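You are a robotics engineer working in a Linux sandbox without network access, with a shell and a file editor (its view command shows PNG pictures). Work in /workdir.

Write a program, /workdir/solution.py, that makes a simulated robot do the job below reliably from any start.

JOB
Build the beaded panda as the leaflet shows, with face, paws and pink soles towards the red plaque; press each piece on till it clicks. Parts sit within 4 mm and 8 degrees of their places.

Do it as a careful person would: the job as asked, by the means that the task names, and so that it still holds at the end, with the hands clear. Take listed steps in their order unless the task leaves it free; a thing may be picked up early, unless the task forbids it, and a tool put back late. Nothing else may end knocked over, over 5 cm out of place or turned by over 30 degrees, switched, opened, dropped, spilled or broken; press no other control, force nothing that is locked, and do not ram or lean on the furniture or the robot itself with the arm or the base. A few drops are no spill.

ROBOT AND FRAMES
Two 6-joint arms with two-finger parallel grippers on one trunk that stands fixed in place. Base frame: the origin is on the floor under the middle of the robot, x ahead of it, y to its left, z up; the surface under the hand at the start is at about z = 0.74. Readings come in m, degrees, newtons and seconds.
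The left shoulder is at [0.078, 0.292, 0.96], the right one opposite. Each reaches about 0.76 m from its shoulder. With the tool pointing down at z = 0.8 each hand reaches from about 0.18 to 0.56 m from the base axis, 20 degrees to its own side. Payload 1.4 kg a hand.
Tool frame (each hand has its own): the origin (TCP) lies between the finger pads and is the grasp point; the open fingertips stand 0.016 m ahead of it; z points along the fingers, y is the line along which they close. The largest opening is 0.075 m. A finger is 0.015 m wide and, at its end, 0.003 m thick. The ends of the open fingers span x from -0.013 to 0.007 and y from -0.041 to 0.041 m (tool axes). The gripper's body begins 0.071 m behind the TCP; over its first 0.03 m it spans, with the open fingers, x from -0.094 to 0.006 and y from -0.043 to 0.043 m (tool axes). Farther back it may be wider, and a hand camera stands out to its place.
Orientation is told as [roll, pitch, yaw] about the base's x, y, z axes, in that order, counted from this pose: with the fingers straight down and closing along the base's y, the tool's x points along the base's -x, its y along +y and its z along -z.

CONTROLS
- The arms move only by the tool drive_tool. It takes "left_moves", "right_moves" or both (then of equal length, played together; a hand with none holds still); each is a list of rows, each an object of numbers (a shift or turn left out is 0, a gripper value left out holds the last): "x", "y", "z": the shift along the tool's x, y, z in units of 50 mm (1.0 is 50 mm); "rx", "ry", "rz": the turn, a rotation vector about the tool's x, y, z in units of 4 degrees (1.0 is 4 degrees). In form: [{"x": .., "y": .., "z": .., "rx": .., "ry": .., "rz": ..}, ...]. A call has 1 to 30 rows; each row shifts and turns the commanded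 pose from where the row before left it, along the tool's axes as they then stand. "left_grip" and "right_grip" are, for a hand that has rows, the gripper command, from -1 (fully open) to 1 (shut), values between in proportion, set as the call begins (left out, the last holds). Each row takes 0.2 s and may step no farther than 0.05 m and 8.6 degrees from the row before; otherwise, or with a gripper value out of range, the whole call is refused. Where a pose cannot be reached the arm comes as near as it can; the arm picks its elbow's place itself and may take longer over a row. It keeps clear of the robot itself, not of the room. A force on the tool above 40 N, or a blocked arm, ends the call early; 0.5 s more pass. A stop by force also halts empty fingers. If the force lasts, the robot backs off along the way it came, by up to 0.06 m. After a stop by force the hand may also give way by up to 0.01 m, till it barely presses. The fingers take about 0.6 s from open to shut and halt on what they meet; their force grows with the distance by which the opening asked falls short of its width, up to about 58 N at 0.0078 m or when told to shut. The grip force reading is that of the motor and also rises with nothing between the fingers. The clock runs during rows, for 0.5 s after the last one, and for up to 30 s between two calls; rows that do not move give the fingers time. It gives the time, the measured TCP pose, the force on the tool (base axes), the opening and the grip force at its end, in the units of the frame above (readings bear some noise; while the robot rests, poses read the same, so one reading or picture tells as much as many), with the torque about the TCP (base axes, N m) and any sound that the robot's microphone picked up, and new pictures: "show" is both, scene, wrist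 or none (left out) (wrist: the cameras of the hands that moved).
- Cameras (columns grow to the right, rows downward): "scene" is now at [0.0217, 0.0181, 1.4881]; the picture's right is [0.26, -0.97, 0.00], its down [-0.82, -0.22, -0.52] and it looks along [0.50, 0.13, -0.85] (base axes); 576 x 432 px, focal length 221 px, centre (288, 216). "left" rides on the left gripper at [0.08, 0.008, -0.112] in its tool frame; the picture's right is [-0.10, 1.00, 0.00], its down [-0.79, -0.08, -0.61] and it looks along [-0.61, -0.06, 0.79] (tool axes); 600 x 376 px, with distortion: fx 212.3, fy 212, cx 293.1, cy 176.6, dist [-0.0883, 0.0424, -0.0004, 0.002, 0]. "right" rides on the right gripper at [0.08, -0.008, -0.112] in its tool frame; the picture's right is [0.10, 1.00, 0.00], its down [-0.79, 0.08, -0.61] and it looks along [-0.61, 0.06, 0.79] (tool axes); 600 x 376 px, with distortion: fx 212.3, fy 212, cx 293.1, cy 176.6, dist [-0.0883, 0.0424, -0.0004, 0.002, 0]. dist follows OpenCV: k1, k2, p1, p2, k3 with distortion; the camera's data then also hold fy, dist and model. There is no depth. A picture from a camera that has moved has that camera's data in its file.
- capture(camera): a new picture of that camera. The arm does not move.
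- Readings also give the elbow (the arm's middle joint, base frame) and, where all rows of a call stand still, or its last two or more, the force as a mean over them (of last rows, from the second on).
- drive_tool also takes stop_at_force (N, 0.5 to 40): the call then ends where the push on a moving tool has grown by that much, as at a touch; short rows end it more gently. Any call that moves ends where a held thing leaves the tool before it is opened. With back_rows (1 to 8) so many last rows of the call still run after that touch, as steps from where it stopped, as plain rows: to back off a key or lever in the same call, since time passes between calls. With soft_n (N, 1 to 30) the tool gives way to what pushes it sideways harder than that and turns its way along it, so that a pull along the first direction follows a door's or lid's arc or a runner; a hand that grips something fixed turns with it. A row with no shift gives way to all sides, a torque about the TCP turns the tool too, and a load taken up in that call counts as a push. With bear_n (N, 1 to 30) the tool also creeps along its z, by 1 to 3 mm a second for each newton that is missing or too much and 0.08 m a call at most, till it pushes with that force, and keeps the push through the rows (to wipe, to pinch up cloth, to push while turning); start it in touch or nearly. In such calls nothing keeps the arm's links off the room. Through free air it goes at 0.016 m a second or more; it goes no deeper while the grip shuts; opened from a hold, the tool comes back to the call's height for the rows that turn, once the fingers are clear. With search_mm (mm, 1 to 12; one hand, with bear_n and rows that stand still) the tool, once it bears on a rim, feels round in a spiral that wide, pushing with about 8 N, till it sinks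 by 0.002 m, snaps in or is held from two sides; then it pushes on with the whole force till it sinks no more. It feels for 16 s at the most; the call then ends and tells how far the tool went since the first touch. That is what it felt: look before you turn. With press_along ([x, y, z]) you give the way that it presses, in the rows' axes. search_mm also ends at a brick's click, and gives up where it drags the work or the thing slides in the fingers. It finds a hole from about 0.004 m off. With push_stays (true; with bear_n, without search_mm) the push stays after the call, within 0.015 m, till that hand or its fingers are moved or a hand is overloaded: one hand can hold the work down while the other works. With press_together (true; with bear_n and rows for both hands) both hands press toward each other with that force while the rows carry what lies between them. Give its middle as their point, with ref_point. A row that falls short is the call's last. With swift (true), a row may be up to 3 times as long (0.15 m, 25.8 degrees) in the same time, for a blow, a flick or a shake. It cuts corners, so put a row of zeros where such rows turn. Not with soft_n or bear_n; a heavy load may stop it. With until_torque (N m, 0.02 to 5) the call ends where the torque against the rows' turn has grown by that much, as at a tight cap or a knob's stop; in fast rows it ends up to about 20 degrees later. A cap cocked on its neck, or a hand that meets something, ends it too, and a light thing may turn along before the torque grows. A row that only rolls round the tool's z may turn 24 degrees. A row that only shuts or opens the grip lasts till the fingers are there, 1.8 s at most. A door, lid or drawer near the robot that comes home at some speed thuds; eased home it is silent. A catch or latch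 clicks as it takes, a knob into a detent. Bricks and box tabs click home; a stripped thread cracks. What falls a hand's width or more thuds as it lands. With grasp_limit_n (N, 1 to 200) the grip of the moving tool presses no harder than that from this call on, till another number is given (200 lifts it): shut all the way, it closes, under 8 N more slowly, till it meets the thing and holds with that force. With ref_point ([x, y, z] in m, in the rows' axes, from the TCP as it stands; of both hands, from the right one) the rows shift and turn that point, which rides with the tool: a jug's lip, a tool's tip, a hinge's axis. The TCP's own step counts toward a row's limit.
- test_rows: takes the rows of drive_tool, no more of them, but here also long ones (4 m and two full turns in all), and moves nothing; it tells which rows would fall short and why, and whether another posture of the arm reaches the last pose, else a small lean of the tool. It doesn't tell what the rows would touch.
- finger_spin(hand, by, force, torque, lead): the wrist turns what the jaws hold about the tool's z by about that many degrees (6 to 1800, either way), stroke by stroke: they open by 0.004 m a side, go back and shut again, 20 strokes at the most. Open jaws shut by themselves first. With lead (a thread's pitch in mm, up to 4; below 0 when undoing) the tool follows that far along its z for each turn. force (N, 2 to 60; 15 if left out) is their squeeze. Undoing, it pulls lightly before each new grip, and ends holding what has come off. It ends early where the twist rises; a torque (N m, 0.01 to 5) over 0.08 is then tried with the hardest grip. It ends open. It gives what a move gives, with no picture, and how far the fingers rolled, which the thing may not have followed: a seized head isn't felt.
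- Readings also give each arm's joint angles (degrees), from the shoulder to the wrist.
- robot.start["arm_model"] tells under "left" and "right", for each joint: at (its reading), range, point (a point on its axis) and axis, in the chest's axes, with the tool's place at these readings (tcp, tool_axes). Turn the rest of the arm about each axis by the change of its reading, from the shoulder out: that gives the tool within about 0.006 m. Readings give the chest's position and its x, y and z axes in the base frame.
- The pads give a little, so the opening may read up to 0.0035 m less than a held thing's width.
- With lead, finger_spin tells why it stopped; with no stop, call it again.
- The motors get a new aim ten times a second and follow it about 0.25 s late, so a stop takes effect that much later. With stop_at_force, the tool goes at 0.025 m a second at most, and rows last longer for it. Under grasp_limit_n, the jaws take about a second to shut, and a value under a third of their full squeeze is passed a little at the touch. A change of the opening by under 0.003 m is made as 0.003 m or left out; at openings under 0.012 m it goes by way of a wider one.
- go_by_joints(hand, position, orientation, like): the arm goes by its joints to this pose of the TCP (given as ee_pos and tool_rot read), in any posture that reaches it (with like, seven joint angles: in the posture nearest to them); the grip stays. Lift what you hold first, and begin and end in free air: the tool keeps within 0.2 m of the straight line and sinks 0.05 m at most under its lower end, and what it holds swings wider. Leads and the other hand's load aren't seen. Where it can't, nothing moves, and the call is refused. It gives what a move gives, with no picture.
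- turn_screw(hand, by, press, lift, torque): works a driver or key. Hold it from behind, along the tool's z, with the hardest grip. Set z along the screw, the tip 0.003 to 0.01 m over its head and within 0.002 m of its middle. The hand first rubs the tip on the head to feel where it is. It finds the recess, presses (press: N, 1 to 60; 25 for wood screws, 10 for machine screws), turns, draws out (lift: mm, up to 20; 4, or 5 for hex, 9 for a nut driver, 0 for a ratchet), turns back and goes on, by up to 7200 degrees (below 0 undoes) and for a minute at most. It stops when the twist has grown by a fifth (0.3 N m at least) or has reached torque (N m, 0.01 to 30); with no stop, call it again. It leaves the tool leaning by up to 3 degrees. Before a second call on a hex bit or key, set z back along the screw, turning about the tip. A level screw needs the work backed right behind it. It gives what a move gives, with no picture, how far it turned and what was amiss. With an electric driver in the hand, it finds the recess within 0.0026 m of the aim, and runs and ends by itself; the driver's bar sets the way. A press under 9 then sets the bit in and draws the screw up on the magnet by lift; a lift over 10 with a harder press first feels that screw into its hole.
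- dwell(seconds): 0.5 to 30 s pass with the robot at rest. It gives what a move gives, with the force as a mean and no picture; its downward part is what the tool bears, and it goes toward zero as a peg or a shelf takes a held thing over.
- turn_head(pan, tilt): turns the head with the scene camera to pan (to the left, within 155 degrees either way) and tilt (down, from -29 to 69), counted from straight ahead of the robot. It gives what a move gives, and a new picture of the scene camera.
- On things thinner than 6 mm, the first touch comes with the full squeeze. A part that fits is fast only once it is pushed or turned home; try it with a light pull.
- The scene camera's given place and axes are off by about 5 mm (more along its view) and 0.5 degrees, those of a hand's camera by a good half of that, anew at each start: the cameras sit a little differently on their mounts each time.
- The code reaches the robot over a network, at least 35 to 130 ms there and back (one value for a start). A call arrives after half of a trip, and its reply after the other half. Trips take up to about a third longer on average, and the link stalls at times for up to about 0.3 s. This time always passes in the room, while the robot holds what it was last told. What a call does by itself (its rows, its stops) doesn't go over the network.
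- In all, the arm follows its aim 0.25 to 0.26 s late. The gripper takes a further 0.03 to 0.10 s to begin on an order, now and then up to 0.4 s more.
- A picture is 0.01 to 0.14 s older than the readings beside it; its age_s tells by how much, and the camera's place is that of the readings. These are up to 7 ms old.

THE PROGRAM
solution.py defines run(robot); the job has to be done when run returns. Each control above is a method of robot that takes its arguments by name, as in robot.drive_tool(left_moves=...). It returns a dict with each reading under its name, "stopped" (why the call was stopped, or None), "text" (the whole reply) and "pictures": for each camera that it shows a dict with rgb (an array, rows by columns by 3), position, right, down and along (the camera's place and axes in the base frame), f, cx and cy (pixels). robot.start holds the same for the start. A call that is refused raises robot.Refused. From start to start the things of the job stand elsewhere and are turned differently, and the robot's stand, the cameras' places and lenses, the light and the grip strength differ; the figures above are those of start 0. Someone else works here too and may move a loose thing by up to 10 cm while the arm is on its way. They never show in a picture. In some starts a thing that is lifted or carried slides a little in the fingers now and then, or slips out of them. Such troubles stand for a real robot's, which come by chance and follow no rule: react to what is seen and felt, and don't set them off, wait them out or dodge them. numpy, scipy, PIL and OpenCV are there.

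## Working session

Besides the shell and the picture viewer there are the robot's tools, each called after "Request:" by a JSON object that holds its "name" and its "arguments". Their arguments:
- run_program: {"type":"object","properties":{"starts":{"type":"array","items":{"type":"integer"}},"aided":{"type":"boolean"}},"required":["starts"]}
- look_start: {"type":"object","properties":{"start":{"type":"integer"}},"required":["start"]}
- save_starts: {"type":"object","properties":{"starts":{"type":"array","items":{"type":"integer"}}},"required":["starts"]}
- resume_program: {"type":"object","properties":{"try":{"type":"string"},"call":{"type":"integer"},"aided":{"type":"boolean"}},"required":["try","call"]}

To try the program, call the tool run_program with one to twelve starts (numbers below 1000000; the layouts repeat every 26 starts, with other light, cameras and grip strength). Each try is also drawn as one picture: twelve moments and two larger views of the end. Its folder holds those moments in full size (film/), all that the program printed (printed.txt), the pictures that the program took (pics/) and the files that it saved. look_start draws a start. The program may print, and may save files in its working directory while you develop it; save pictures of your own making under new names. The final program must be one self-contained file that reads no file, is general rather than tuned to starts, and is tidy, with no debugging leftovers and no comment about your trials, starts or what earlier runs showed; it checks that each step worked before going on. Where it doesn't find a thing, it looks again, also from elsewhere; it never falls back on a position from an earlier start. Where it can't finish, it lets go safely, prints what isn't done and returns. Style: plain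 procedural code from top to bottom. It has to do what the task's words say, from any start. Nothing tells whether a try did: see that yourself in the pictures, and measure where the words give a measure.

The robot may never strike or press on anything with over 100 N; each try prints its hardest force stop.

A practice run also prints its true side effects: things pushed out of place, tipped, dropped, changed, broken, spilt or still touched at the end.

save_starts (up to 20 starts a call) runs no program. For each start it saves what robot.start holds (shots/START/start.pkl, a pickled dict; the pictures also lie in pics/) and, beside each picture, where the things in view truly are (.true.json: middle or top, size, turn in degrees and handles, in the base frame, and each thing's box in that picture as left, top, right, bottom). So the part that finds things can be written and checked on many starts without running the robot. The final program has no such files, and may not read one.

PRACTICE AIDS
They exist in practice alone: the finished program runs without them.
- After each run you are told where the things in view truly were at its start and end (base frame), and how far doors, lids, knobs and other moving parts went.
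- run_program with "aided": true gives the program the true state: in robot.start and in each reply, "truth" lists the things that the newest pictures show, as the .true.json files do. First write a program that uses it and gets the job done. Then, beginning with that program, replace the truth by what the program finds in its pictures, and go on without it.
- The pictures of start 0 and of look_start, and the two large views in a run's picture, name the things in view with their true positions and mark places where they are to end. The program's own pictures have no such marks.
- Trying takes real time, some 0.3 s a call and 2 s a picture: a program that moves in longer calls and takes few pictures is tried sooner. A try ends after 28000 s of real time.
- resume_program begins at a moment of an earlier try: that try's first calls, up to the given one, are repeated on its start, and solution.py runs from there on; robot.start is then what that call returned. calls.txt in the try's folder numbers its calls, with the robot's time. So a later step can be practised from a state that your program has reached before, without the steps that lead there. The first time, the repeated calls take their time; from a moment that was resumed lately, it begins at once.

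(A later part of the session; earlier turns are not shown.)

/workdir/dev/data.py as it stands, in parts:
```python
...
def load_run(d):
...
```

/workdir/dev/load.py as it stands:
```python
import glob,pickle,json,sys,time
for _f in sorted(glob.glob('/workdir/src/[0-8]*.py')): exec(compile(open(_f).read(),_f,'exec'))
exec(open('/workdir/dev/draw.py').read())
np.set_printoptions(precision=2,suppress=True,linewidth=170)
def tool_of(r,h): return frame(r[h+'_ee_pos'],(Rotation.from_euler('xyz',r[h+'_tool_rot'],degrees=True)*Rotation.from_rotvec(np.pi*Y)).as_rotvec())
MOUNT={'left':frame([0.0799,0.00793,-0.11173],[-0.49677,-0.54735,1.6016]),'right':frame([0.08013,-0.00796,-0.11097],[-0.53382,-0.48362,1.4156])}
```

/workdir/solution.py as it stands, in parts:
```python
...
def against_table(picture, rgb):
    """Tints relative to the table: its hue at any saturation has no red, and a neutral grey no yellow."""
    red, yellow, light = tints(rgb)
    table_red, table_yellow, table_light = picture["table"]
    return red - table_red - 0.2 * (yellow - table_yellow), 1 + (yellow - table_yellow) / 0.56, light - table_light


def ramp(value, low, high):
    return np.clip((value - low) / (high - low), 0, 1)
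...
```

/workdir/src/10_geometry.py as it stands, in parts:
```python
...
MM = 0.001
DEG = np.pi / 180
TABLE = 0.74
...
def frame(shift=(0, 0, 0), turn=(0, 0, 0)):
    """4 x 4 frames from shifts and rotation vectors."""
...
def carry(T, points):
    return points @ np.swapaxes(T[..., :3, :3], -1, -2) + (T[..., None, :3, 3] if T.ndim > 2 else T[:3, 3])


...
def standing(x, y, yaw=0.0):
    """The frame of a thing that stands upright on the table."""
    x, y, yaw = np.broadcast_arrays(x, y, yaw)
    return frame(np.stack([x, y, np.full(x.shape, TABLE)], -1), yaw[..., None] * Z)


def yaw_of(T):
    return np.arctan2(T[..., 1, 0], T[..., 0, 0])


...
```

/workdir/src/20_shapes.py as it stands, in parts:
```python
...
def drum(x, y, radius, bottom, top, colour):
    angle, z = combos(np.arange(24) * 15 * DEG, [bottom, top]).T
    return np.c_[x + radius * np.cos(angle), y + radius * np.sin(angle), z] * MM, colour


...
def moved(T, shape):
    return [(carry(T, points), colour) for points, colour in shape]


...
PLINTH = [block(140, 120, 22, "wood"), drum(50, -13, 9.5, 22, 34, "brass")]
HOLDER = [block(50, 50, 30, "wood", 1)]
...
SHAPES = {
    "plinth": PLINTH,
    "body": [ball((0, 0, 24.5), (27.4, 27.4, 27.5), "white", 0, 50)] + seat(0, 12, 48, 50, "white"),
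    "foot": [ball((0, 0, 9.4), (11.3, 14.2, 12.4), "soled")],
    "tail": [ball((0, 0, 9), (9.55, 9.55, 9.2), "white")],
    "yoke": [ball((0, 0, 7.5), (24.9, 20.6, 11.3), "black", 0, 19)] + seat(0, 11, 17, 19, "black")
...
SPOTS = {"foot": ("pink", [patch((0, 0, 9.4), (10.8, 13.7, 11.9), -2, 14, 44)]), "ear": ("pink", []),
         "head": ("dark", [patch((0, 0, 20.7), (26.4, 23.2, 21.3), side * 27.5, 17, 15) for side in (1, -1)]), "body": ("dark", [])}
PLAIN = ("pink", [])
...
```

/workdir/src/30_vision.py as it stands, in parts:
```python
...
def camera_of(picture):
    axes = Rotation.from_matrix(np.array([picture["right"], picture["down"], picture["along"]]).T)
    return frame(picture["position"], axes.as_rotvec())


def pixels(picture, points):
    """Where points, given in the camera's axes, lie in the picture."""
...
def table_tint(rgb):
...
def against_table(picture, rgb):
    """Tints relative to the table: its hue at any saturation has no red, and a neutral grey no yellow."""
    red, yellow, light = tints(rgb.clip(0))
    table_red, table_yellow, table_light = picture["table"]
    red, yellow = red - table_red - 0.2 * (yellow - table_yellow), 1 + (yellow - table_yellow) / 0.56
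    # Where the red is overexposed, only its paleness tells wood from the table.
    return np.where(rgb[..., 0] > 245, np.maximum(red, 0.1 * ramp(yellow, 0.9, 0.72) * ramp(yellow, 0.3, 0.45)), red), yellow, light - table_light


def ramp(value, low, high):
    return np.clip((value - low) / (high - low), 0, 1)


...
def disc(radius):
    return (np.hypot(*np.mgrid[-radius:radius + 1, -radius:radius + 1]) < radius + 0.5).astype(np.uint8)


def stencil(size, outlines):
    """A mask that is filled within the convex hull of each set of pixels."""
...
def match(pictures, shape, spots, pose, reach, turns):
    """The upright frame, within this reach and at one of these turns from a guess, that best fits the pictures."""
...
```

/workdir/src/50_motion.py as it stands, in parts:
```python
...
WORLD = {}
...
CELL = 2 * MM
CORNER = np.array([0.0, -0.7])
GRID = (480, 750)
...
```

View /tmp/m.png

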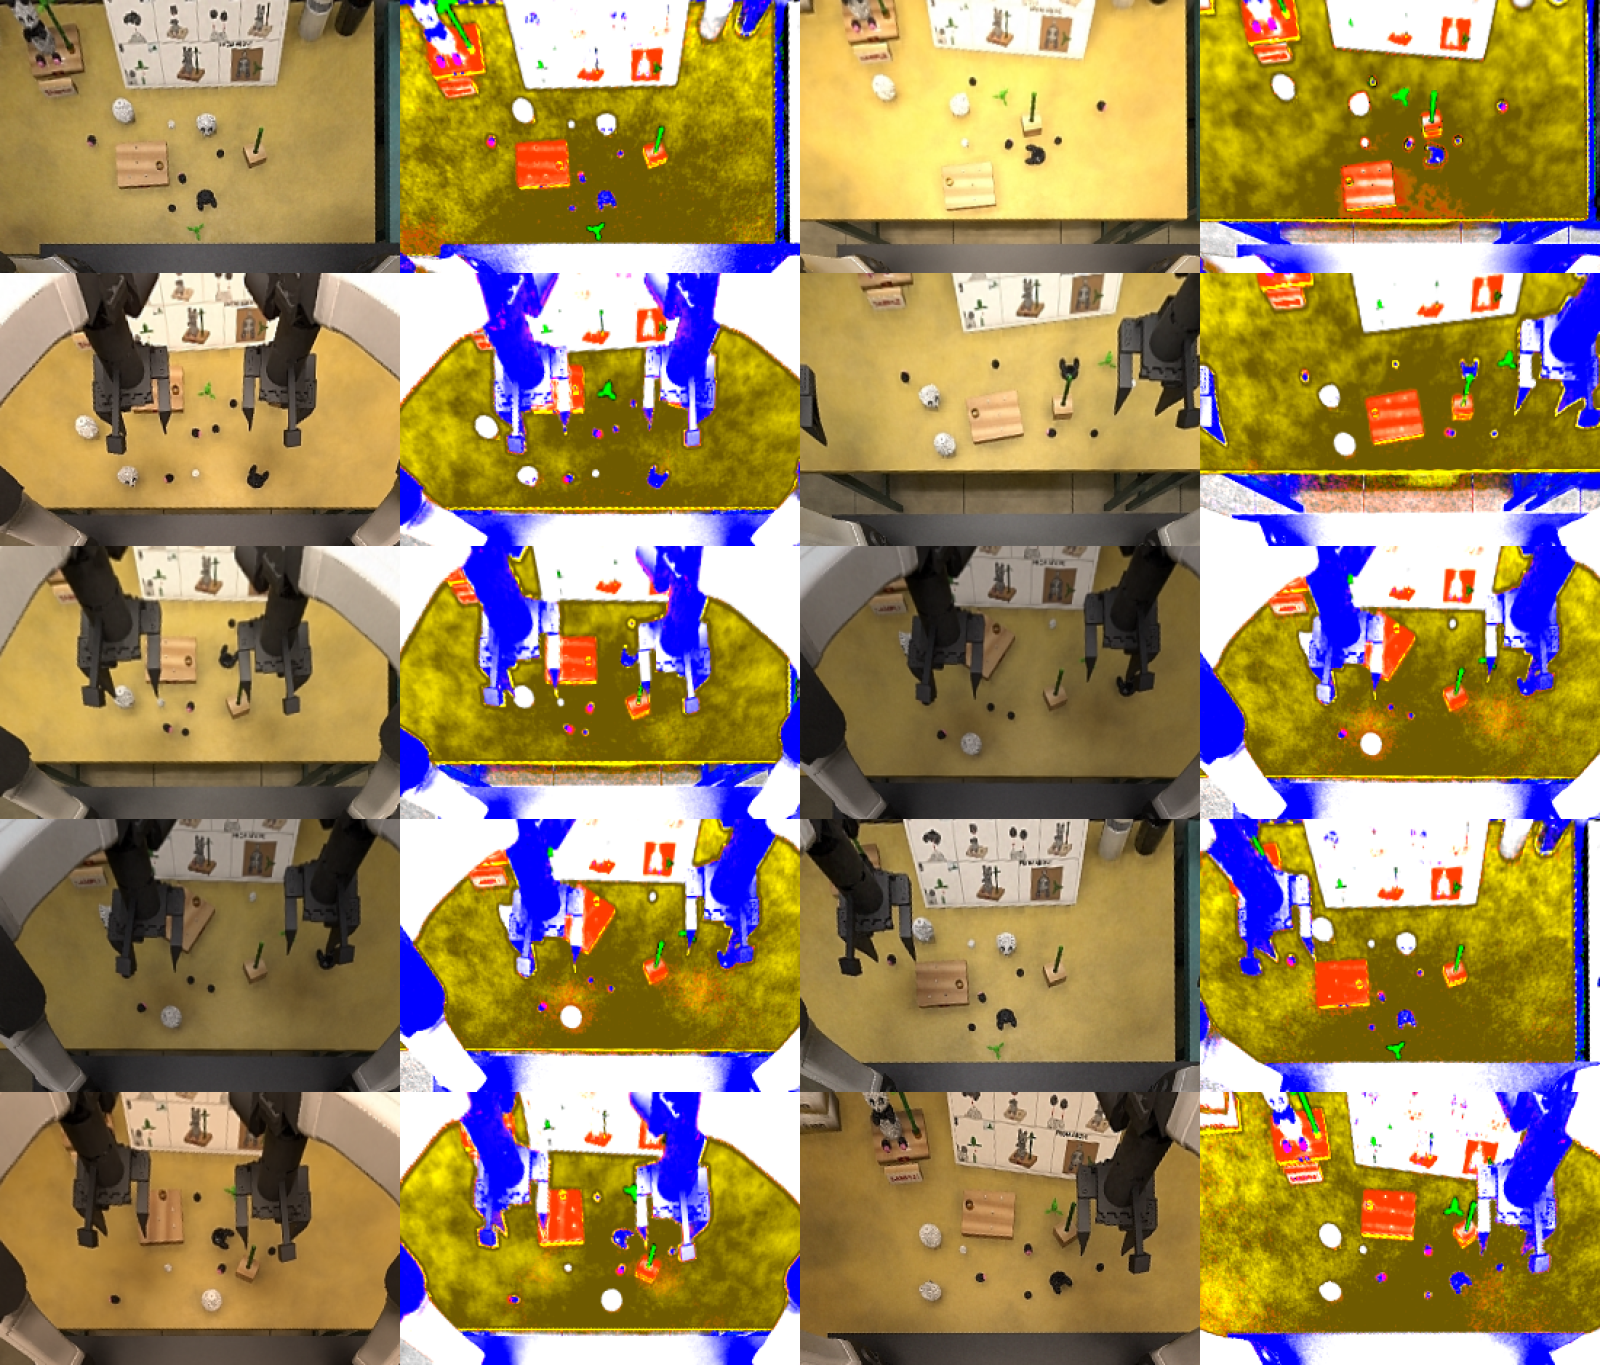

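```bash
cd /workdir; python3 - <<'E'
p='src/30_vision.py'; s=open(p).read()
old=s[s.index("    red, yellow = red - table_red"):s.index("def ramp(")]
s=s.replace(old,'''    return red - table_red - 0.2 * (yellow - table_yellow), 1 + (yellow - table_yellow) / 0.56, light - table_light


''')
open(p,'w').write(s)
open('src/60_scene.py','w').write('''

# ---------------------------------------------------------------- what is on the table
# WORLD["things"] lists the loose parts, each with its name, frame and score; WORLD["base"] is the plinth's frame.

LOOSE = ("stalk", "yoke", "body", "head", "sprig", "foot", "ear", "tail")
RIVALS = {"body": "head", "head": "body", "foot": "ear", "ear": "foot"}
SYMMETRY = {"plinth": 360, "foot": 360, "yoke": 360, "head": 360, "sprig": 120, "stalk": 90}
STALK_IN_HOLDER = frame(6 * MM * Z)
SPOTS_OF_TABLE = np.stack(np.meshgrid(*[CORNER[k] + (np.arange(GRID[k]) + 0.5) * CELL for k in (0, 1)], [TABLE], indexing="ij"), -1)[:, :, 0]
WORK_AREA = (SPOTS_OF_TABLE[..., 0] > 0.16) & (SPOTS_OF_TABLE[..., 0] < 0.76) & (np.abs(SPOTS_OF_TABLE[..., 1]) < 0.64)


def loose_shape(name):
    return HOLDER + moved(STALK_IN_HOLDER, [drum(0, 0, 5.3, 24, 118, "green")]) if name == "stalk" else SHAPES[name]


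def turns_of(name, step):
    return np.arange(0, SYMMETRY.get(name, 1), step) * DEG


def wide_view(picture):
    """A picture of the whole table, enlarged, with colour maps that go by the contrast to the table nearby."""
    rgb = cv2.resize(picture["rgb"], None, fx=2, fy=2, interpolation=cv2.INTER_CUBIC)
    clipped = rgb[..., 0] > 245
    tint = np.dstack(against_table({"table": table_tint(picture["rgb"])}, rgb.astype(np.float32))).astype(np.float32)
    tint[clipped, 0] = 0
    smooth = cv2.GaussianBlur(tint, (0, 0), 1.5)
    coarse = plain = (np.abs(smooth[..., 0]) < 0.07) & (smooth[..., 1] > 0.6) & (smooth[..., 2] > -0.9)
    for _ in range(3):
        weight = cv2.erode(plain.astype(np.float32), disc(3))[..., None] + np.float32(1e-5)
        sums = cv2.GaussianBlur(np.dstack([smooth * weight, weight])[::4, ::4], (0, 0), 8)
        ground = cv2.resize(sums[..., :3] / sums[..., 3:], rgb.shape[1::-1])
        plain = coarse & np.all(np.abs(smooth - ground) < [0.045, 0.15, 0.3], -1)
    red, yellow, light = np.moveaxis(tint - ground, -1, 0)
    green, pink = ramp(red, -0.06, -0.25), ramp(red, 0.1, 0.25) * ramp(yellow, -0.5, -0.8)
    black = ramp(light, -0.3, -0.9) * (1 - green)
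    wood = np.maximum(ramp(red, 0.015, 0.07), clipped * ramp(yellow, -0.07, -0.18)) * ramp(yellow, -0.75, -0.55) * (1 - black)
    maps = {"green": green, "pink": pink, "black": black, "soled": np.maximum(black, pink), "wood": wood,
            "white": ramp(yellow, -0.35, -0.75) * ramp(light, -0.75, -0.45) * (1 - pink), "brass": ramp(yellow, -0.1, 0.25),
            "table": coarse & np.all(np.abs(smooth - ground) < [0.07, 0.25, 0.45], -1) & ~(clipped & (wood > 0.9))}
    return dict(picture, rgb=rgb, f=2 * picture["f"], fy=2 * picture.get("fy", picture["f"]), cx=2 * picture["cx"] + 0.5,
                cy=2 * picture["cy"] + 0.5, slack=0, hidden=cv2.resize(picture["hidden"].astype(np.uint8), rgb.shape[1::-1]) > 0,
                maps={colour: like.astype(np.float32) for colour, like in maps.items()})


def from_above(picture, image, height=0.0, outside=0.0):
    """An image as seen from above, on the grid, as if it lay at this height over the table."""
    ahead = carry(np.linalg.inv(picture["camera"]), SPOTS_OF_TABLE + height * Z)
    uv = np.where(ahead[..., 2:] > 0.5 * np.linalg.norm(ahead, axis=-1, keepdims=True), pixels(picture, ahead), -9).astype(np.float32)
    return cv2.remap(image.astype(np.float32), uv[..., 0], uv[..., 1], cv2.INTER_LINEAR, borderValue=outside)


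def blobs(picture, colour, radius, height, table, count):
    """Where round patches of this colour and about this radius lie on the table, the likeliest first."""
    like = from_above(picture, picture["maps"][colour] * ~picture["hidden"], height)
    size = radius / CELL
    response = cv2.GaussianBlur(like, (0, 0), 0.6 * size) - cv2.GaussianBlur(like, (0, 0), 1.2 * size)
    around = cv2.GaussianBlur(table, (0, 0), 0.8 * size + 8)
    peaks = (response == ndimage.maximum_filter(response, int(size) * 2 + 1)) & (response > 0.07) & (around > 0.25) & WORK_AREA
    return SPOTS_OF_TABLE[peaks][np.argsort(-(response * np.minimum(around, 0.5))[peaks])[:count]]


def mask_of(picture, shape, margin):
    seen = moved(np.linalg.inv(picture["camera"]), shape)
    return cv2.dilate(stencil(picture["hidden"].shape, [pixels(picture, piece) for piece, _ in seen]), disc(margin)) > 0


def refined(picture, shape, name, spot, reach):
    spots = SPOTS.get(name, PLAIN)
    pose = match([picture], shape, spots, standing(*spot[:2]), reach, turns_of(name, 15))[1]
    return match([picture], shape, spots, pose, 6 * MM, np.arange(-9, 10, 3) * DEG if name in SYMMETRY else [0])


def find_base(picture, table):
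    """The score and frame of the plinth, with what is built on it so far."""
    found = [refined(picture, WORLD["built"], "plinth", spot, 30 * MM) for spot in blobs(picture, "wood", 65 * MM, 20 * MM, table, 3)]
    return max(found, key=lambda pair: pair[0] - 2 * max(pair[1][0, 3] - 0.64, 0), default=(0, None))


def find_parts(picture, table):
    """The loose parts in a picture; where two would take the same place, the better match wins."""
    found = []
    for colour, radius, height, names in (("wood", 27, 25, ["stalk"]), ("black", 25, 10, ["yoke"]), ("white", 27, 25, ["body", "head"]),
                                          ("green", 14, 8, ["sprig"]), ("soled", 11, 9, ["foot", "ear"]), ("white", 10, 9, ["tail"])):
        for spot in blobs(picture, colour, radius * MM, height * MM, table, 2 * len(names) + (5 if radius < 12 else 1)):
            scores = {name: refined(picture, loose_shape(name), name, spot, 14 * MM) for name in names}
            name = max(scores, key=lambda name: scores[name][0])
            found.append({"name": name, "pose": scores[name][1], "scores": {name: pair[0] for name, pair in scores.items()},
                          "mask": mask_of(picture, moved(scores[name][1], loose_shape(name)), 0)})
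    things, taken = [], picture["hidden"].copy()
    for thing in sorted(found, key=lambda thing: -thing["scores"][thing["name"]] * thing["mask"].sum() ** 0.15):
        mask = thing.pop("mask")
        if thing["scores"][thing["name"]] > 0.3 and taken[mask].mean() < 0.5:
            things.append(thing)
            taken |= mask
    return things
''')
E
cat > /tmp/a.py <<'E'
exec(open('/workdir/dev/data.py').read())
L=pickle.load(open('dev/layouts.pkl','rb'))
def kind(t): return ([n for n in ('plinth','body','ear','tail','foot','head','yoke','sprig') if n in t['name']]+['stalk' if t['name']=='bamboo stalk' else None])[0]
OFF={'yoke':(0,8.5),'head':(0,2.3),'sprig':(-6.5,0)}
def pose0(n,t): return standing(*t['centre'][:2],t['yaw']*DEG)@frame(np.r_[OFF.get(n,(0,0)),0]*MM)
WORLD['built']=PLINTH
S=[(d,load_run(f'018_start{d}')['scene'][0][0],None) for d in (19,22)]
for s in range(26):
    S.append((s,pickle.load(open(f'shots/{s}/start.pkl','rb'))['pictures']['scene'],json.load(open(glob.glob(f'shots/{s}/pics/*scene.true.json')[0]))))
for s,P,tj in S[int(sys.argv[1])::2]:
    t0=time.time(); P=wide_view(dict(P,camera=camera_of(P),hidden=np.zeros(P['rgb'].shape[:2],bool))); table=from_above(P,P['maps']['table']); t1=time.time()
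    sc,B=find_base(P,table); t2=time.time()
    if B is not None: P['hidden']|=mask_of(P,moved(B,PLINTH),2)
    th=find_parts(P,table); t3=time.time()
    if B is not None: th=[dict(name='plinth',pose=B,scores={'plinth':sc})]+th
    T=[(kind(t),pose0(kind(t),t)) for t in L[s] if kind(t)]; out=[]
    for x in th:
        n,p=min(T,key=lambda a:np.linalg.norm((a[1]-x['pose'])[:2,3])); d=np.linalg.norm((p-x['pose'])[:2,3])*1e3; sym=SYMMETRY.get(n,0)
        dy=((yaw_of(x['pose'])-yaw_of(p))/DEG+sym/2)%sym-sym/2 if sym else 0
        sco='/'.join('%d'%(100*v) for v in x['scores'].values())
        out.append(f"{x['name']}:{sco}"+(f"({d:.0f}"+(f",{dy:.0f}" if sym and n!='foot' and n!='head' else '')+')' if d<25 else ' FALSE[%.2f,%.2f]'%tuple(x['pose'][:2,3]))+(' IS '+n if d<25 and n!=x['name'] else ''))
    print(s,'t%.1f %.1f %.1f'%(t1-t0,t2-t1,t3-t2),' '.join(out))
E
export OMP_NUM_THREADS=1 OPENBLAS_NUM_THREADS=1; python3 /tmp/a.py 0 > /tmp/o0.txt & python3 /tmp/a.py 1; wait; cat /tmp/o0.txt
```

```text
22 t0.4 0.5 1.6 plinth:72(11,0) body:89/68(16) head:71/85(14) yoke:73(13,-3) sprig:77(15,1) ear:52/81(13) IS foot tail:81(11) stalk:49(14,-19) ear:54/64(15) IS foot ear:35/61(13) head:48/48 FALSE[0.71,-0.16] ear:30/49(15) head:32/37 FALSE[0.74,0.21] ear:30/40 FALSE[0.75,-0.47]
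1 t0.3 0.4 1.5 plinth:79(6,0) body:86/67(2) head:61/74(4) yoke:73(9,4) sprig:74(3,-1) stalk:55(10,20) ear:56/79(4) IS foot ear:51/76(5) IS foot yoke:53 FALSE[0.46,-0.36] tail:71(7) ear:36/64(7) ear:35/61(6) foot:51/45 FALSE[0.51,-0.21] yoke:41 FALSE[0.40,0.57] stalk:37 FALSE[0.74,0.26] ear:41/46 FALSE[0.38,0.55] head:29/33 FALSE[0.67,0.10] tail:42 FALSE[0.54,-0.22] ear:33/38 FALSE[0.56,-0.57] head:22/30 FALSE[0.54,-0.21] tail:40 FALSE[0.67,0.27]
3 t0.3 0.5 1.5 plinth:79(14,1) yoke:79(13,-2) head:64/74(14) head:58/72(15) IS body yoke:65 FALSE[0.32,-0.24] sprig:75(13,-2) ear:40/78(12) tail:80(16) ear:62/73(13) IS foot foot:66/66(13) ear:40/68(15) head:44/45 FALSE[0.46,-0.10] tail:49 FALSE[0.37,-0.24] yoke:35 FALSE[0.49,0.21] foot:39/37 FALSE[0.43,-0.10] head:28/31 FALSE[0.66,-0.05] tail:42 FALSE[0.65,0.04] ear:29/34 FALSE[0.44,0.35] tail:33 FALSE[0.52,0.19]
5 t0.2 0.4 1.4 plinth:81(11,-0) body:88/72(11) head:60/79(14) stalk:62(9,1) yoke:69(11,5) ear:58/84(10) IS foot sprig:74(12,-3) yoke:56 FALSE[0.42,-0.39] ear:40/70(10) foot:58/58(9) yoke:44 FALSE[0.42,0.53] stalk:43 FALSE[0.74,0.24] foot:52/46(21) IS tail tail:53(9) ear:37/44 FALSE[0.46,-0.34] head:28/34 FALSE[0.52,-0.23] ear:39/41 FALSE[0.38,0.61] ear:35/38 FALSE[0.39,0.51] ear:35/40 FALSE[0.59,-0.59] tail:42 FALSE[0.67,-0.09] tail:41 FALSE[0.67,0.08] head:29/30 FALSE[0.68,0.06]
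7 t0.2 0.4 1.3 plinth:79(11,1) body:93/67(12) head:71/89(12) yoke:82(9,2) tail:82(12) sprig:73(10,0) ear:41/74(10) ear:71/73(13) IS foot yoke:56 FALSE[0.37,-0.33] stalk:52(10,-1) foot:69/43(10) ear:41/71(9) stalk:43 FALSE[0.70,0.27] yoke:40 FALSE[0.46,-0.17] tail:47 FALSE[0.62,0.28] ear:38/44 FALSE[0.42,-0.29] tail:42 FALSE[0.64,-0.01] head:20/30 FALSE[0.62,0.29] tail:39 FALSE[0.67,0.17]
9 t0.2 0.2 1.1 plinth:23(13,-97) body:89/69(5) yoke:84(2,0) head:54/70(2) sprig:74(4,0) yoke:58 FALSE[0.37,0.28] tail:75(2) yoke:50 FALSE[0.39,-0.20] ear:61/64(2) IS foot ear:60/65(3) IS foot ear:38/65(4) ear:39/62(4) foot:49/44 FALSE[0.46,-0.08] head:32/35 FALSE[0.50,-0.08] head:29/33 FALSE[0.66,-0.02] tail:43 FALSE[0.65,0.06]
11 t0.2 0.3 1.6 plinth:79(8,2) body:86/73(6) head:65/70(8) sprig:77(8,0) ear:62/82(10) IS foot yoke:65(6,3) ear:55/74(5) IS foot stalk:53(6,-3) yoke:57 FALSE[0.45,-0.46] ear:40/72(6) ear:40/67(8) head:41/49 FALSE[0.76,-0.24] yoke:43 FALSE[0.42,0.56] ear:44/47 FALSE[0.48,-0.39] head:32/36(24) IS tail ear:36/43 FALSE[0.49,-0.27] ear:35/40 FALSE[0.39,0.54] tail:42 FALSE[0.70,0.15] tail:39 FALSE[0.74,-0.16] tail:37 FALSE[0.74,-0.19]
13 t0.3 0.3 1.6 plinth:52(4,1) yoke:79(4,-1) body:72/71(6) sprig:71(2,1) stalk:56(3,0) yoke:54 FALSE[0.36,0.23] ear:63/65(1) IS foot ear:35/61(1) foot:58/35(2) head:46/47 FALSE[0.76,-0.19] ear:34/56(2) foot:51/44(15) IS head head:34/37 FALSE[0.42,0.58] tail:47 FALSE[0.72,0.15] yoke:33(16) IS head head:31/34 FALSE[0.73,0.12] head:25/31 FALSE[0.47,0.10] ear:23/32 FALSE[0.55,-0.53] tail:33(21) IS head ear:22/31 FALSE[0.58,-0.53]
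15 t0.2 0.5 1.6 plinth:80(5,-2) head:71/88(8) body:90/75(9) yoke:80(5,2) sprig:74(3,-0) yoke:61 FALSE[0.38,-0.29] stalk:53(5,-5) tail:76(5) ear:37/70(5) foot:63/52(6) ear:37/66(5) foot:62/24(8) yoke:43 FALSE[0.37,0.61] head:36/40 FALSE[0.52,-0.14] foot:42/41 FALSE[0.48,-0.15] ear:37/41 FALSE[0.34,0.59] head:31/35 FALSE[0.75,-0.20] tail:44 FALSE[0.70,0.17] body:31/31 FALSE[0.70,0.16] tail:39 FALSE[0.71,0.36]
17 t0.2 0.4 1.6 plinth:62(5,0) body:89/70(7) yoke:80(5,-1) stalk:62(6,-2) ear:68/78(6) IS foot tail:79(6) ear:38/73(6) foot:69/64(5) yoke:54 FALSE[0.46,0.36] sprig:60(5,3) ear:42/65(5) yoke:43 FALSE[0.42,-0.19] foot:51/45 FALSE[0.47,-0.07] head:35/37 FALSE[0.51,-0.54] head:33/36 FALSE[0.50,-0.06] ear:38/46 FALSE[0.47,0.32] head:29/33 FALSE[0.70,-0.03] tail:43 FALSE[0.70,0.06] tail:39 FALSE[0.45,-0.19]
19 t0.3 0.5 1.5 plinth:74(10,-0) yoke:81(9,2) body:77/66(14) head:56/70(10) sprig:74(9,1) ear:60/81(10) IS foot stalk:56(8,0) yoke:58 FALSE[0.44,0.46] ear:40/73(9) ear:36/69(9) tail:74(11) foot:61/56(13) head:46/47 FALSE[0.63,-0.14] foot:44/39 FALSE[0.51,0.30] ear:38/44 FALSE[0.48,0.40] yoke:32 FALSE[0.51,0.31] head:32/32 FALSE[0.63,-0.01] tail:35 FALSE[0.62,-0.06] tail:34 FALSE[0.62,-0.08] ear:26/32 FALSE[0.74,0.62]
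21 t0.2 0.3 1.2 plinth:81(9,1) body:90/73(6) yoke:73(9,2) head:59/73(6) ear:63/83(9) IS foot sprig:73(9,0) ear:68/79(6) IS foot yoke:59 FALSE[0.43,-0.41] stalk:55(11,-2) tail:77(9) ear:41/72(7) ear:42/66 FALSE[0.63,0.11] head:47/48 FALSE[0.75,-0.22] yoke:44 FALSE[0.42,0.59] head:31/37 FALSE[0.53,-0.24] foot:44/41 FALSE[0.49,-0.24] ear:38/41 FALSE[0.47,-0.35] body:33/30 FALSE[0.73,0.16] ear:36/39 FALSE[0.39,0.56] ear:27/33 FALSE[0.58,-0.59]
23 t0.2 0.3 1.4 plinth:52(2,-0) body:88/69(3) yoke:83(4,-1) head:63/78(1) yoke:58 FALSE[0.33,-0.20] ear:37/71(2) ear:69/71(1) IS foot ear:43/70(2) yoke:52 FALSE[0.41,0.33] head:49/53 FALSE[0.66,-0.04] head:37/40(20) IS foot foot:41/40(17) head:30/32 FALSE[0.68,0.09] tail:41(2) tail:34 FALSE[0.66,0.02]
25 t0.3 0.4 1.6 plinth:80(7,-2) body:91/67(9) head:69/86(9) yoke:80(8,0) sprig:73(6,0) ear:58/78(10) IS foot yoke:57 FALSE[0.39,-0.30] tail:77(8) ear:40/71(7) foot:68/57(7) ear:40/70(8) yoke:43 FALSE[0.38,0.61] stalk:36(8,0) foot:45/40 FALSE[0.44,-0.16] head:32/36 FALSE[0.48,-0.15] head:28/37 FALSE[0.73,-0.16] ear:37/41 FALSE[0.35,0.59] ear:30/37 FALSE[0.43,-0.55] head:31/31 FALSE[0.76,0.20] tail:37 FALSE[0.71,0.31]
19 t0.3 0.4 1.4 plinth:79(10,-0) body:89/69(14) yoke:81(9,-1) head:53/69(10) sprig:74(8,1) stalk:57(8,0) ear:64/79(9) IS foot ear:39/71(10) ear:40/69(9) tail:71(10) body:48/47 FALSE[0.64,-0.14] foot:59/51(12) body:45/43 FALSE[0.77,-0.25] stalk:38 FALSE[0.69,0.39] ear:28/39 FALSE[0.74,0.62] tail:35 FALSE[0.62,-0.05] tail:34 FALSE[0.63,-0.09]
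0 t0.2 0.3 1.4 plinth:64(3,1) body:85/71(4) sprig:76(4,-1) foot:69/59(3) stalk:50(5,-3) yoke:53 FALSE[0.42,-0.20] ear:60/68(6) IS foot yoke:51 FALSE[0.39,0.36] ear:38/64(6) foot:52/46 FALSE[0.48,-0.07] tail:46 FALSE[0.68,0.09] head:30/33 FALSE[0.69,0.00] head:28/32 FALSE[0.51,-0.06] yoke:30 FALSE[0.47,-0.07] tail:39 FALSE[0.45,-0.20]
2 t0.2 0.3 1.3 plinth:66(13,-2) yoke:78(10,-1) head:63/78(7) ear:66/85(9) IS foot sprig:68(12,0) yoke:56 FALSE[0.41,-0.24] tail:72(10) ear:51/71(11) IS foot head:55/55 FALSE[0.72,-0.11] yoke:54 FALSE[0.47,0.40] ear:36/66 FALSE[0.54,0.03] ear:41/66(14) foot:55/53 FALSE[0.47,-0.11] head:40/43(15,-14) IS stalk tail:51 FALSE[0.53,0.25] ear:48/48 FALSE[0.51,0.24] ear:39/47 FALSE[0.47,0.35] tail:42 FALSE[0.44,-0.24] head:30/33 FALSE[0.71,0.02] tail:39 FALSE[0.71,-0.03] tail:39 FALSE[0.71,-0.07]
4 t0.2 0.3 1.4 plinth:82(8,-1) body:85/70(7) head:68/70(11) sprig:73(7,1) tail:81(8) ear:54/66(8) IS foot ear:32/61(6) yoke:48 FALSE[0.38,-0.27] foot:54/32(8) stalk:41 FALSE[0.69,0.35] foot:51/51 FALSE[0.44,-0.13] head:36/40 FALSE[0.48,-0.13] foot:46/46 FALSE[0.46,-0.22] body:38/35 FALSE[0.62,0.16] ear:30/48(10) ear:40/45 FALSE[0.38,0.63] head:31/33 FALSE[0.76,0.59] yoke:30 FALSE[0.57,-0.49]
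6 t0.2 0.5 1.3 plinth:80(7,1) body:90/65(6) yoke:73(7,-4) stalk:60(5,2) sprig:75(7,0) tail:81(6) ear:63/72(6) IS foot yoke:52 FALSE[0.50,0.44] head:45/50 FALSE[0.66,-0.20] ear:36/61(6) ear:33/61(7) foot:44/39 FALSE[0.53,0.27] head:33/36 FALSE[0.67,0.18] yoke:34 FALSE[0.52,0.28] tail:44(18) IS head head:28/31 FALSE[0.66,-0.07] ear:36/40 FALSE[0.50,0.38] head:24/31 FALSE[0.57,0.27] ear:25/35 FALSE[0.61,-0.48] tail:38 FALSE[0.65,-0.16] ear:29/35 FALSE[0.76,-0.48]
8 t0.2 0.3 1.4 plinth:78(4,0) body:85/71(4) yoke:80(2,-5) head:58/78(2) stalk:64(4,3) ear:65/83(1) IS foot sprig:75(4,0) tail:68(3) head:47/48 FALSE[0.76,-0.09] ear:33/51(6) yoke:39(13) IS foot ear:46/49 FALSE[0.50,0.49] yoke:35 FALSE[0.53,0.51] head:27/34 FALSE[0.71,0.28] head:29/32 FALSE[0.75,0.04] ear:35/39 FALSE[0.49,0.57] tail:38 FALSE[0.75,-0.05]
10 t0.2 0.2 1.2 plinth:78(7,2) yoke:73(7,-1) yoke:63 FALSE[0.46,0.54] sprig:72(6,-1) stalk:57(6,-2) ear:52/75(7) IS foot tail:67(5) head:45/48(14) head:44/48 FALSE[0.76,-0.08] ear:34/58(5) ear:33/56(7) foot:51/47(8) ear:41/45 FALSE[0.49,0.46] head:30/35 FALSE[0.74,0.29] yoke:33 FALSE[0.52,0.37] head:27/30 FALSE[0.75,0.04] tail:39 FALSE[0.75,-0.03] tail:39 FALSE[0.75,0.00]
12 t0.3 0.4 1.5 plinth:61(2,-0) body:70/67(1) yoke:61(3,-2) stalk:49(1,-1) yoke:51 FALSE[0.42,-0.20] yoke:52 FALSE[0.43,0.33] ear:35/66(2) tail:66(2) foot:60/58(2) foot:56/49(2) ear:32/56(4) ear:49/50 FALSE[0.47,-0.08] body:38/36 FALSE[0.72,-0.06] head:26/36 FALSE[0.70,0.41] head:32/34 FALSE[0.50,-0.07] tail:46 FALSE[0.71,0.03] ear:29/36 FALSE[0.46,-0.48]
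14 t0.2 0.3 1.6 plinth:71(8,0) body:86/67(14) head:63/75(13) sprig:72(7,-1) ear:55/75(5) IS foot yoke:58(5,-8) foot:59/53(6) yoke:44 FALSE[0.42,0.19] ear:35/57(11) ear:49/53 FALSE[0.44,-0.15] stalk:37(8,-4) head:33/36 FALSE[0.51,0.51] head:29/33 FALSE[0.47,-0.14] ear:31/41 FALSE[0.51,-0.54] tail:43(8) ear:29/39 FALSE[0.37,-0.54] head:29/32 FALSE[0.68,-0.07] yoke:30 FALSE[0.43,-0.13] tail:40 FALSE[0.67,-0.14] ear:25/36 FALSE[0.34,-0.54] ear:24/36 FALSE[0.41,-0.54] ear:25/34 FALSE[0.44,-0.54]
16 t0.3 0.5 1.6 plinth:83(9,1) body:89/67(10) head:70/83(9) yoke:78(9,-1) yoke:61 FALSE[0.43,-0.42] ear:58/79(10) IS foot stalk:53(8,-3) tail:77(10) ear:60/68(10) IS foot yoke:47 FALSE[0.44,0.58] ear:36/62(10) stalk:43 FALSE[0.75,0.27] head:43/47 FALSE[0.69,-0.21] foot:47/45(16) IS ear foot:45/45 FALSE[0.48,-0.25] head:31/36 FALSE[0.52,-0.25] ear:38/42 FALSE[0.40,0.55] body:34/33 FALSE[0.70,0.16] ear:36/41 FALSE[0.46,-0.36] ear:24/34 FALSE[0.43,-0.57]
18 t0.3 0.5 1.6 plinth:60(8,179) yoke:77(2,1) head:66/76(3) yoke:62 FALSE[0.42,0.42] tail:76(3) yoke:54 FALSE[0.31,-0.05] ear:63/66(3) IS foot stalk:45(3,2) ear:36/60(3) tail:56 FALSE[0.34,-0.05] body:43/41 FALSE[0.63,0.11] head:38/42 FALSE[0.43,0.05] sprig:45(2,-3) ear:42/42 FALSE[0.40,0.04] ear:36/43(20) IS body tail:45 FALSE[0.63,0.20] ear:31/39 FALSE[0.38,-0.09] tail:37 FALSE[0.41,-0.05]
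20 t0.3 0.6 1.4 plinth:82(11,1) body:89/68(12) yoke:82(11,-3) stalk:72(11,2) head:65/73(11) sprig:74(12,1) ear:65/75(12) IS foot tail:79(11) yoke:57 FALSE[0.38,0.44] ear:40/69(12) ear:65/70(10) IS foot head:47/48 FALSE[0.59,-0.15] body:46/43 FALSE[0.76,-0.29] stalk:44 FALSE[0.73,0.37] head:35/39 FALSE[0.51,0.29] yoke:38(20) IS ear ear:38/43 FALSE[0.44,0.39] tail:42 FALSE[0.57,0.23] ear:28/34 FALSE[0.57,-0.49] ear:27/33 FALSE[0.62,-0.49] tail:34 FALSE[0.58,-0.10]
22 t0.2 0.3 1.1 plinth:74(10,0) head:66/86(13) yoke:76(12,0) sprig:73(15,1) tail:81(11) ear:51/78(13) IS foot yoke:54 FALSE[0.37,0.39] stalk:48(14,-4) ear:40/49(15) head:30/38 FALSE[0.49,-0.08] head:31/38 FALSE[0.48,0.24] body:38/35 FALSE[0.74,0.21] yoke:36 FALSE[0.44,0.25] ear:28/45(14) ear:33/39 FALSE[0.41,0.36]
24 t0.2 0.5 1.7 plinth:44(15,-0) body:89/68(11) stalk:59(11,2) ear:67/77(14) IS foot tail:81(16) ear:37/71(12) ear:40/70(13) yoke:52(11,2) yoke:50(25) IS foot foot:53/48(3,-44) IS sprig head:34/40 FALSE[0.57,-0.19] head:33/40(19) foot:45/40 FALSE[0.49,0.12] head:35/36 FALSE[0.56,0.56] yoke:34 FALSE[0.48,0.12] ear:29/38 FALSE[0.45,-0.53] head:28/31 FALSE[0.70,-0.04] tail:41 FALSE[0.68,0.39] tail:40 FALSE[0.68,0.32] ear:27/35 FALSE[0.57,-0.53] ear:23/33 FALSE[0.50,-0.53]
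```

```bash
cd /workdir; for d in 011_start20 012_start3 012_start7; do echo == $d; grep -i -E "press|snap|force|step" runs/$d/out.txt | cut -c1-190 | head -24; done; cat runs/012_start7/out.txt | wc -l
```

```text
== 011_start20
== 012_start3
== 012_start7
0grep: runs/012_start3/out.txt: No such file or directory
grep: runs/012_start7/out.txt: No such file or directory
cat: runs/012_start7/out.txt: No such file or directory
```

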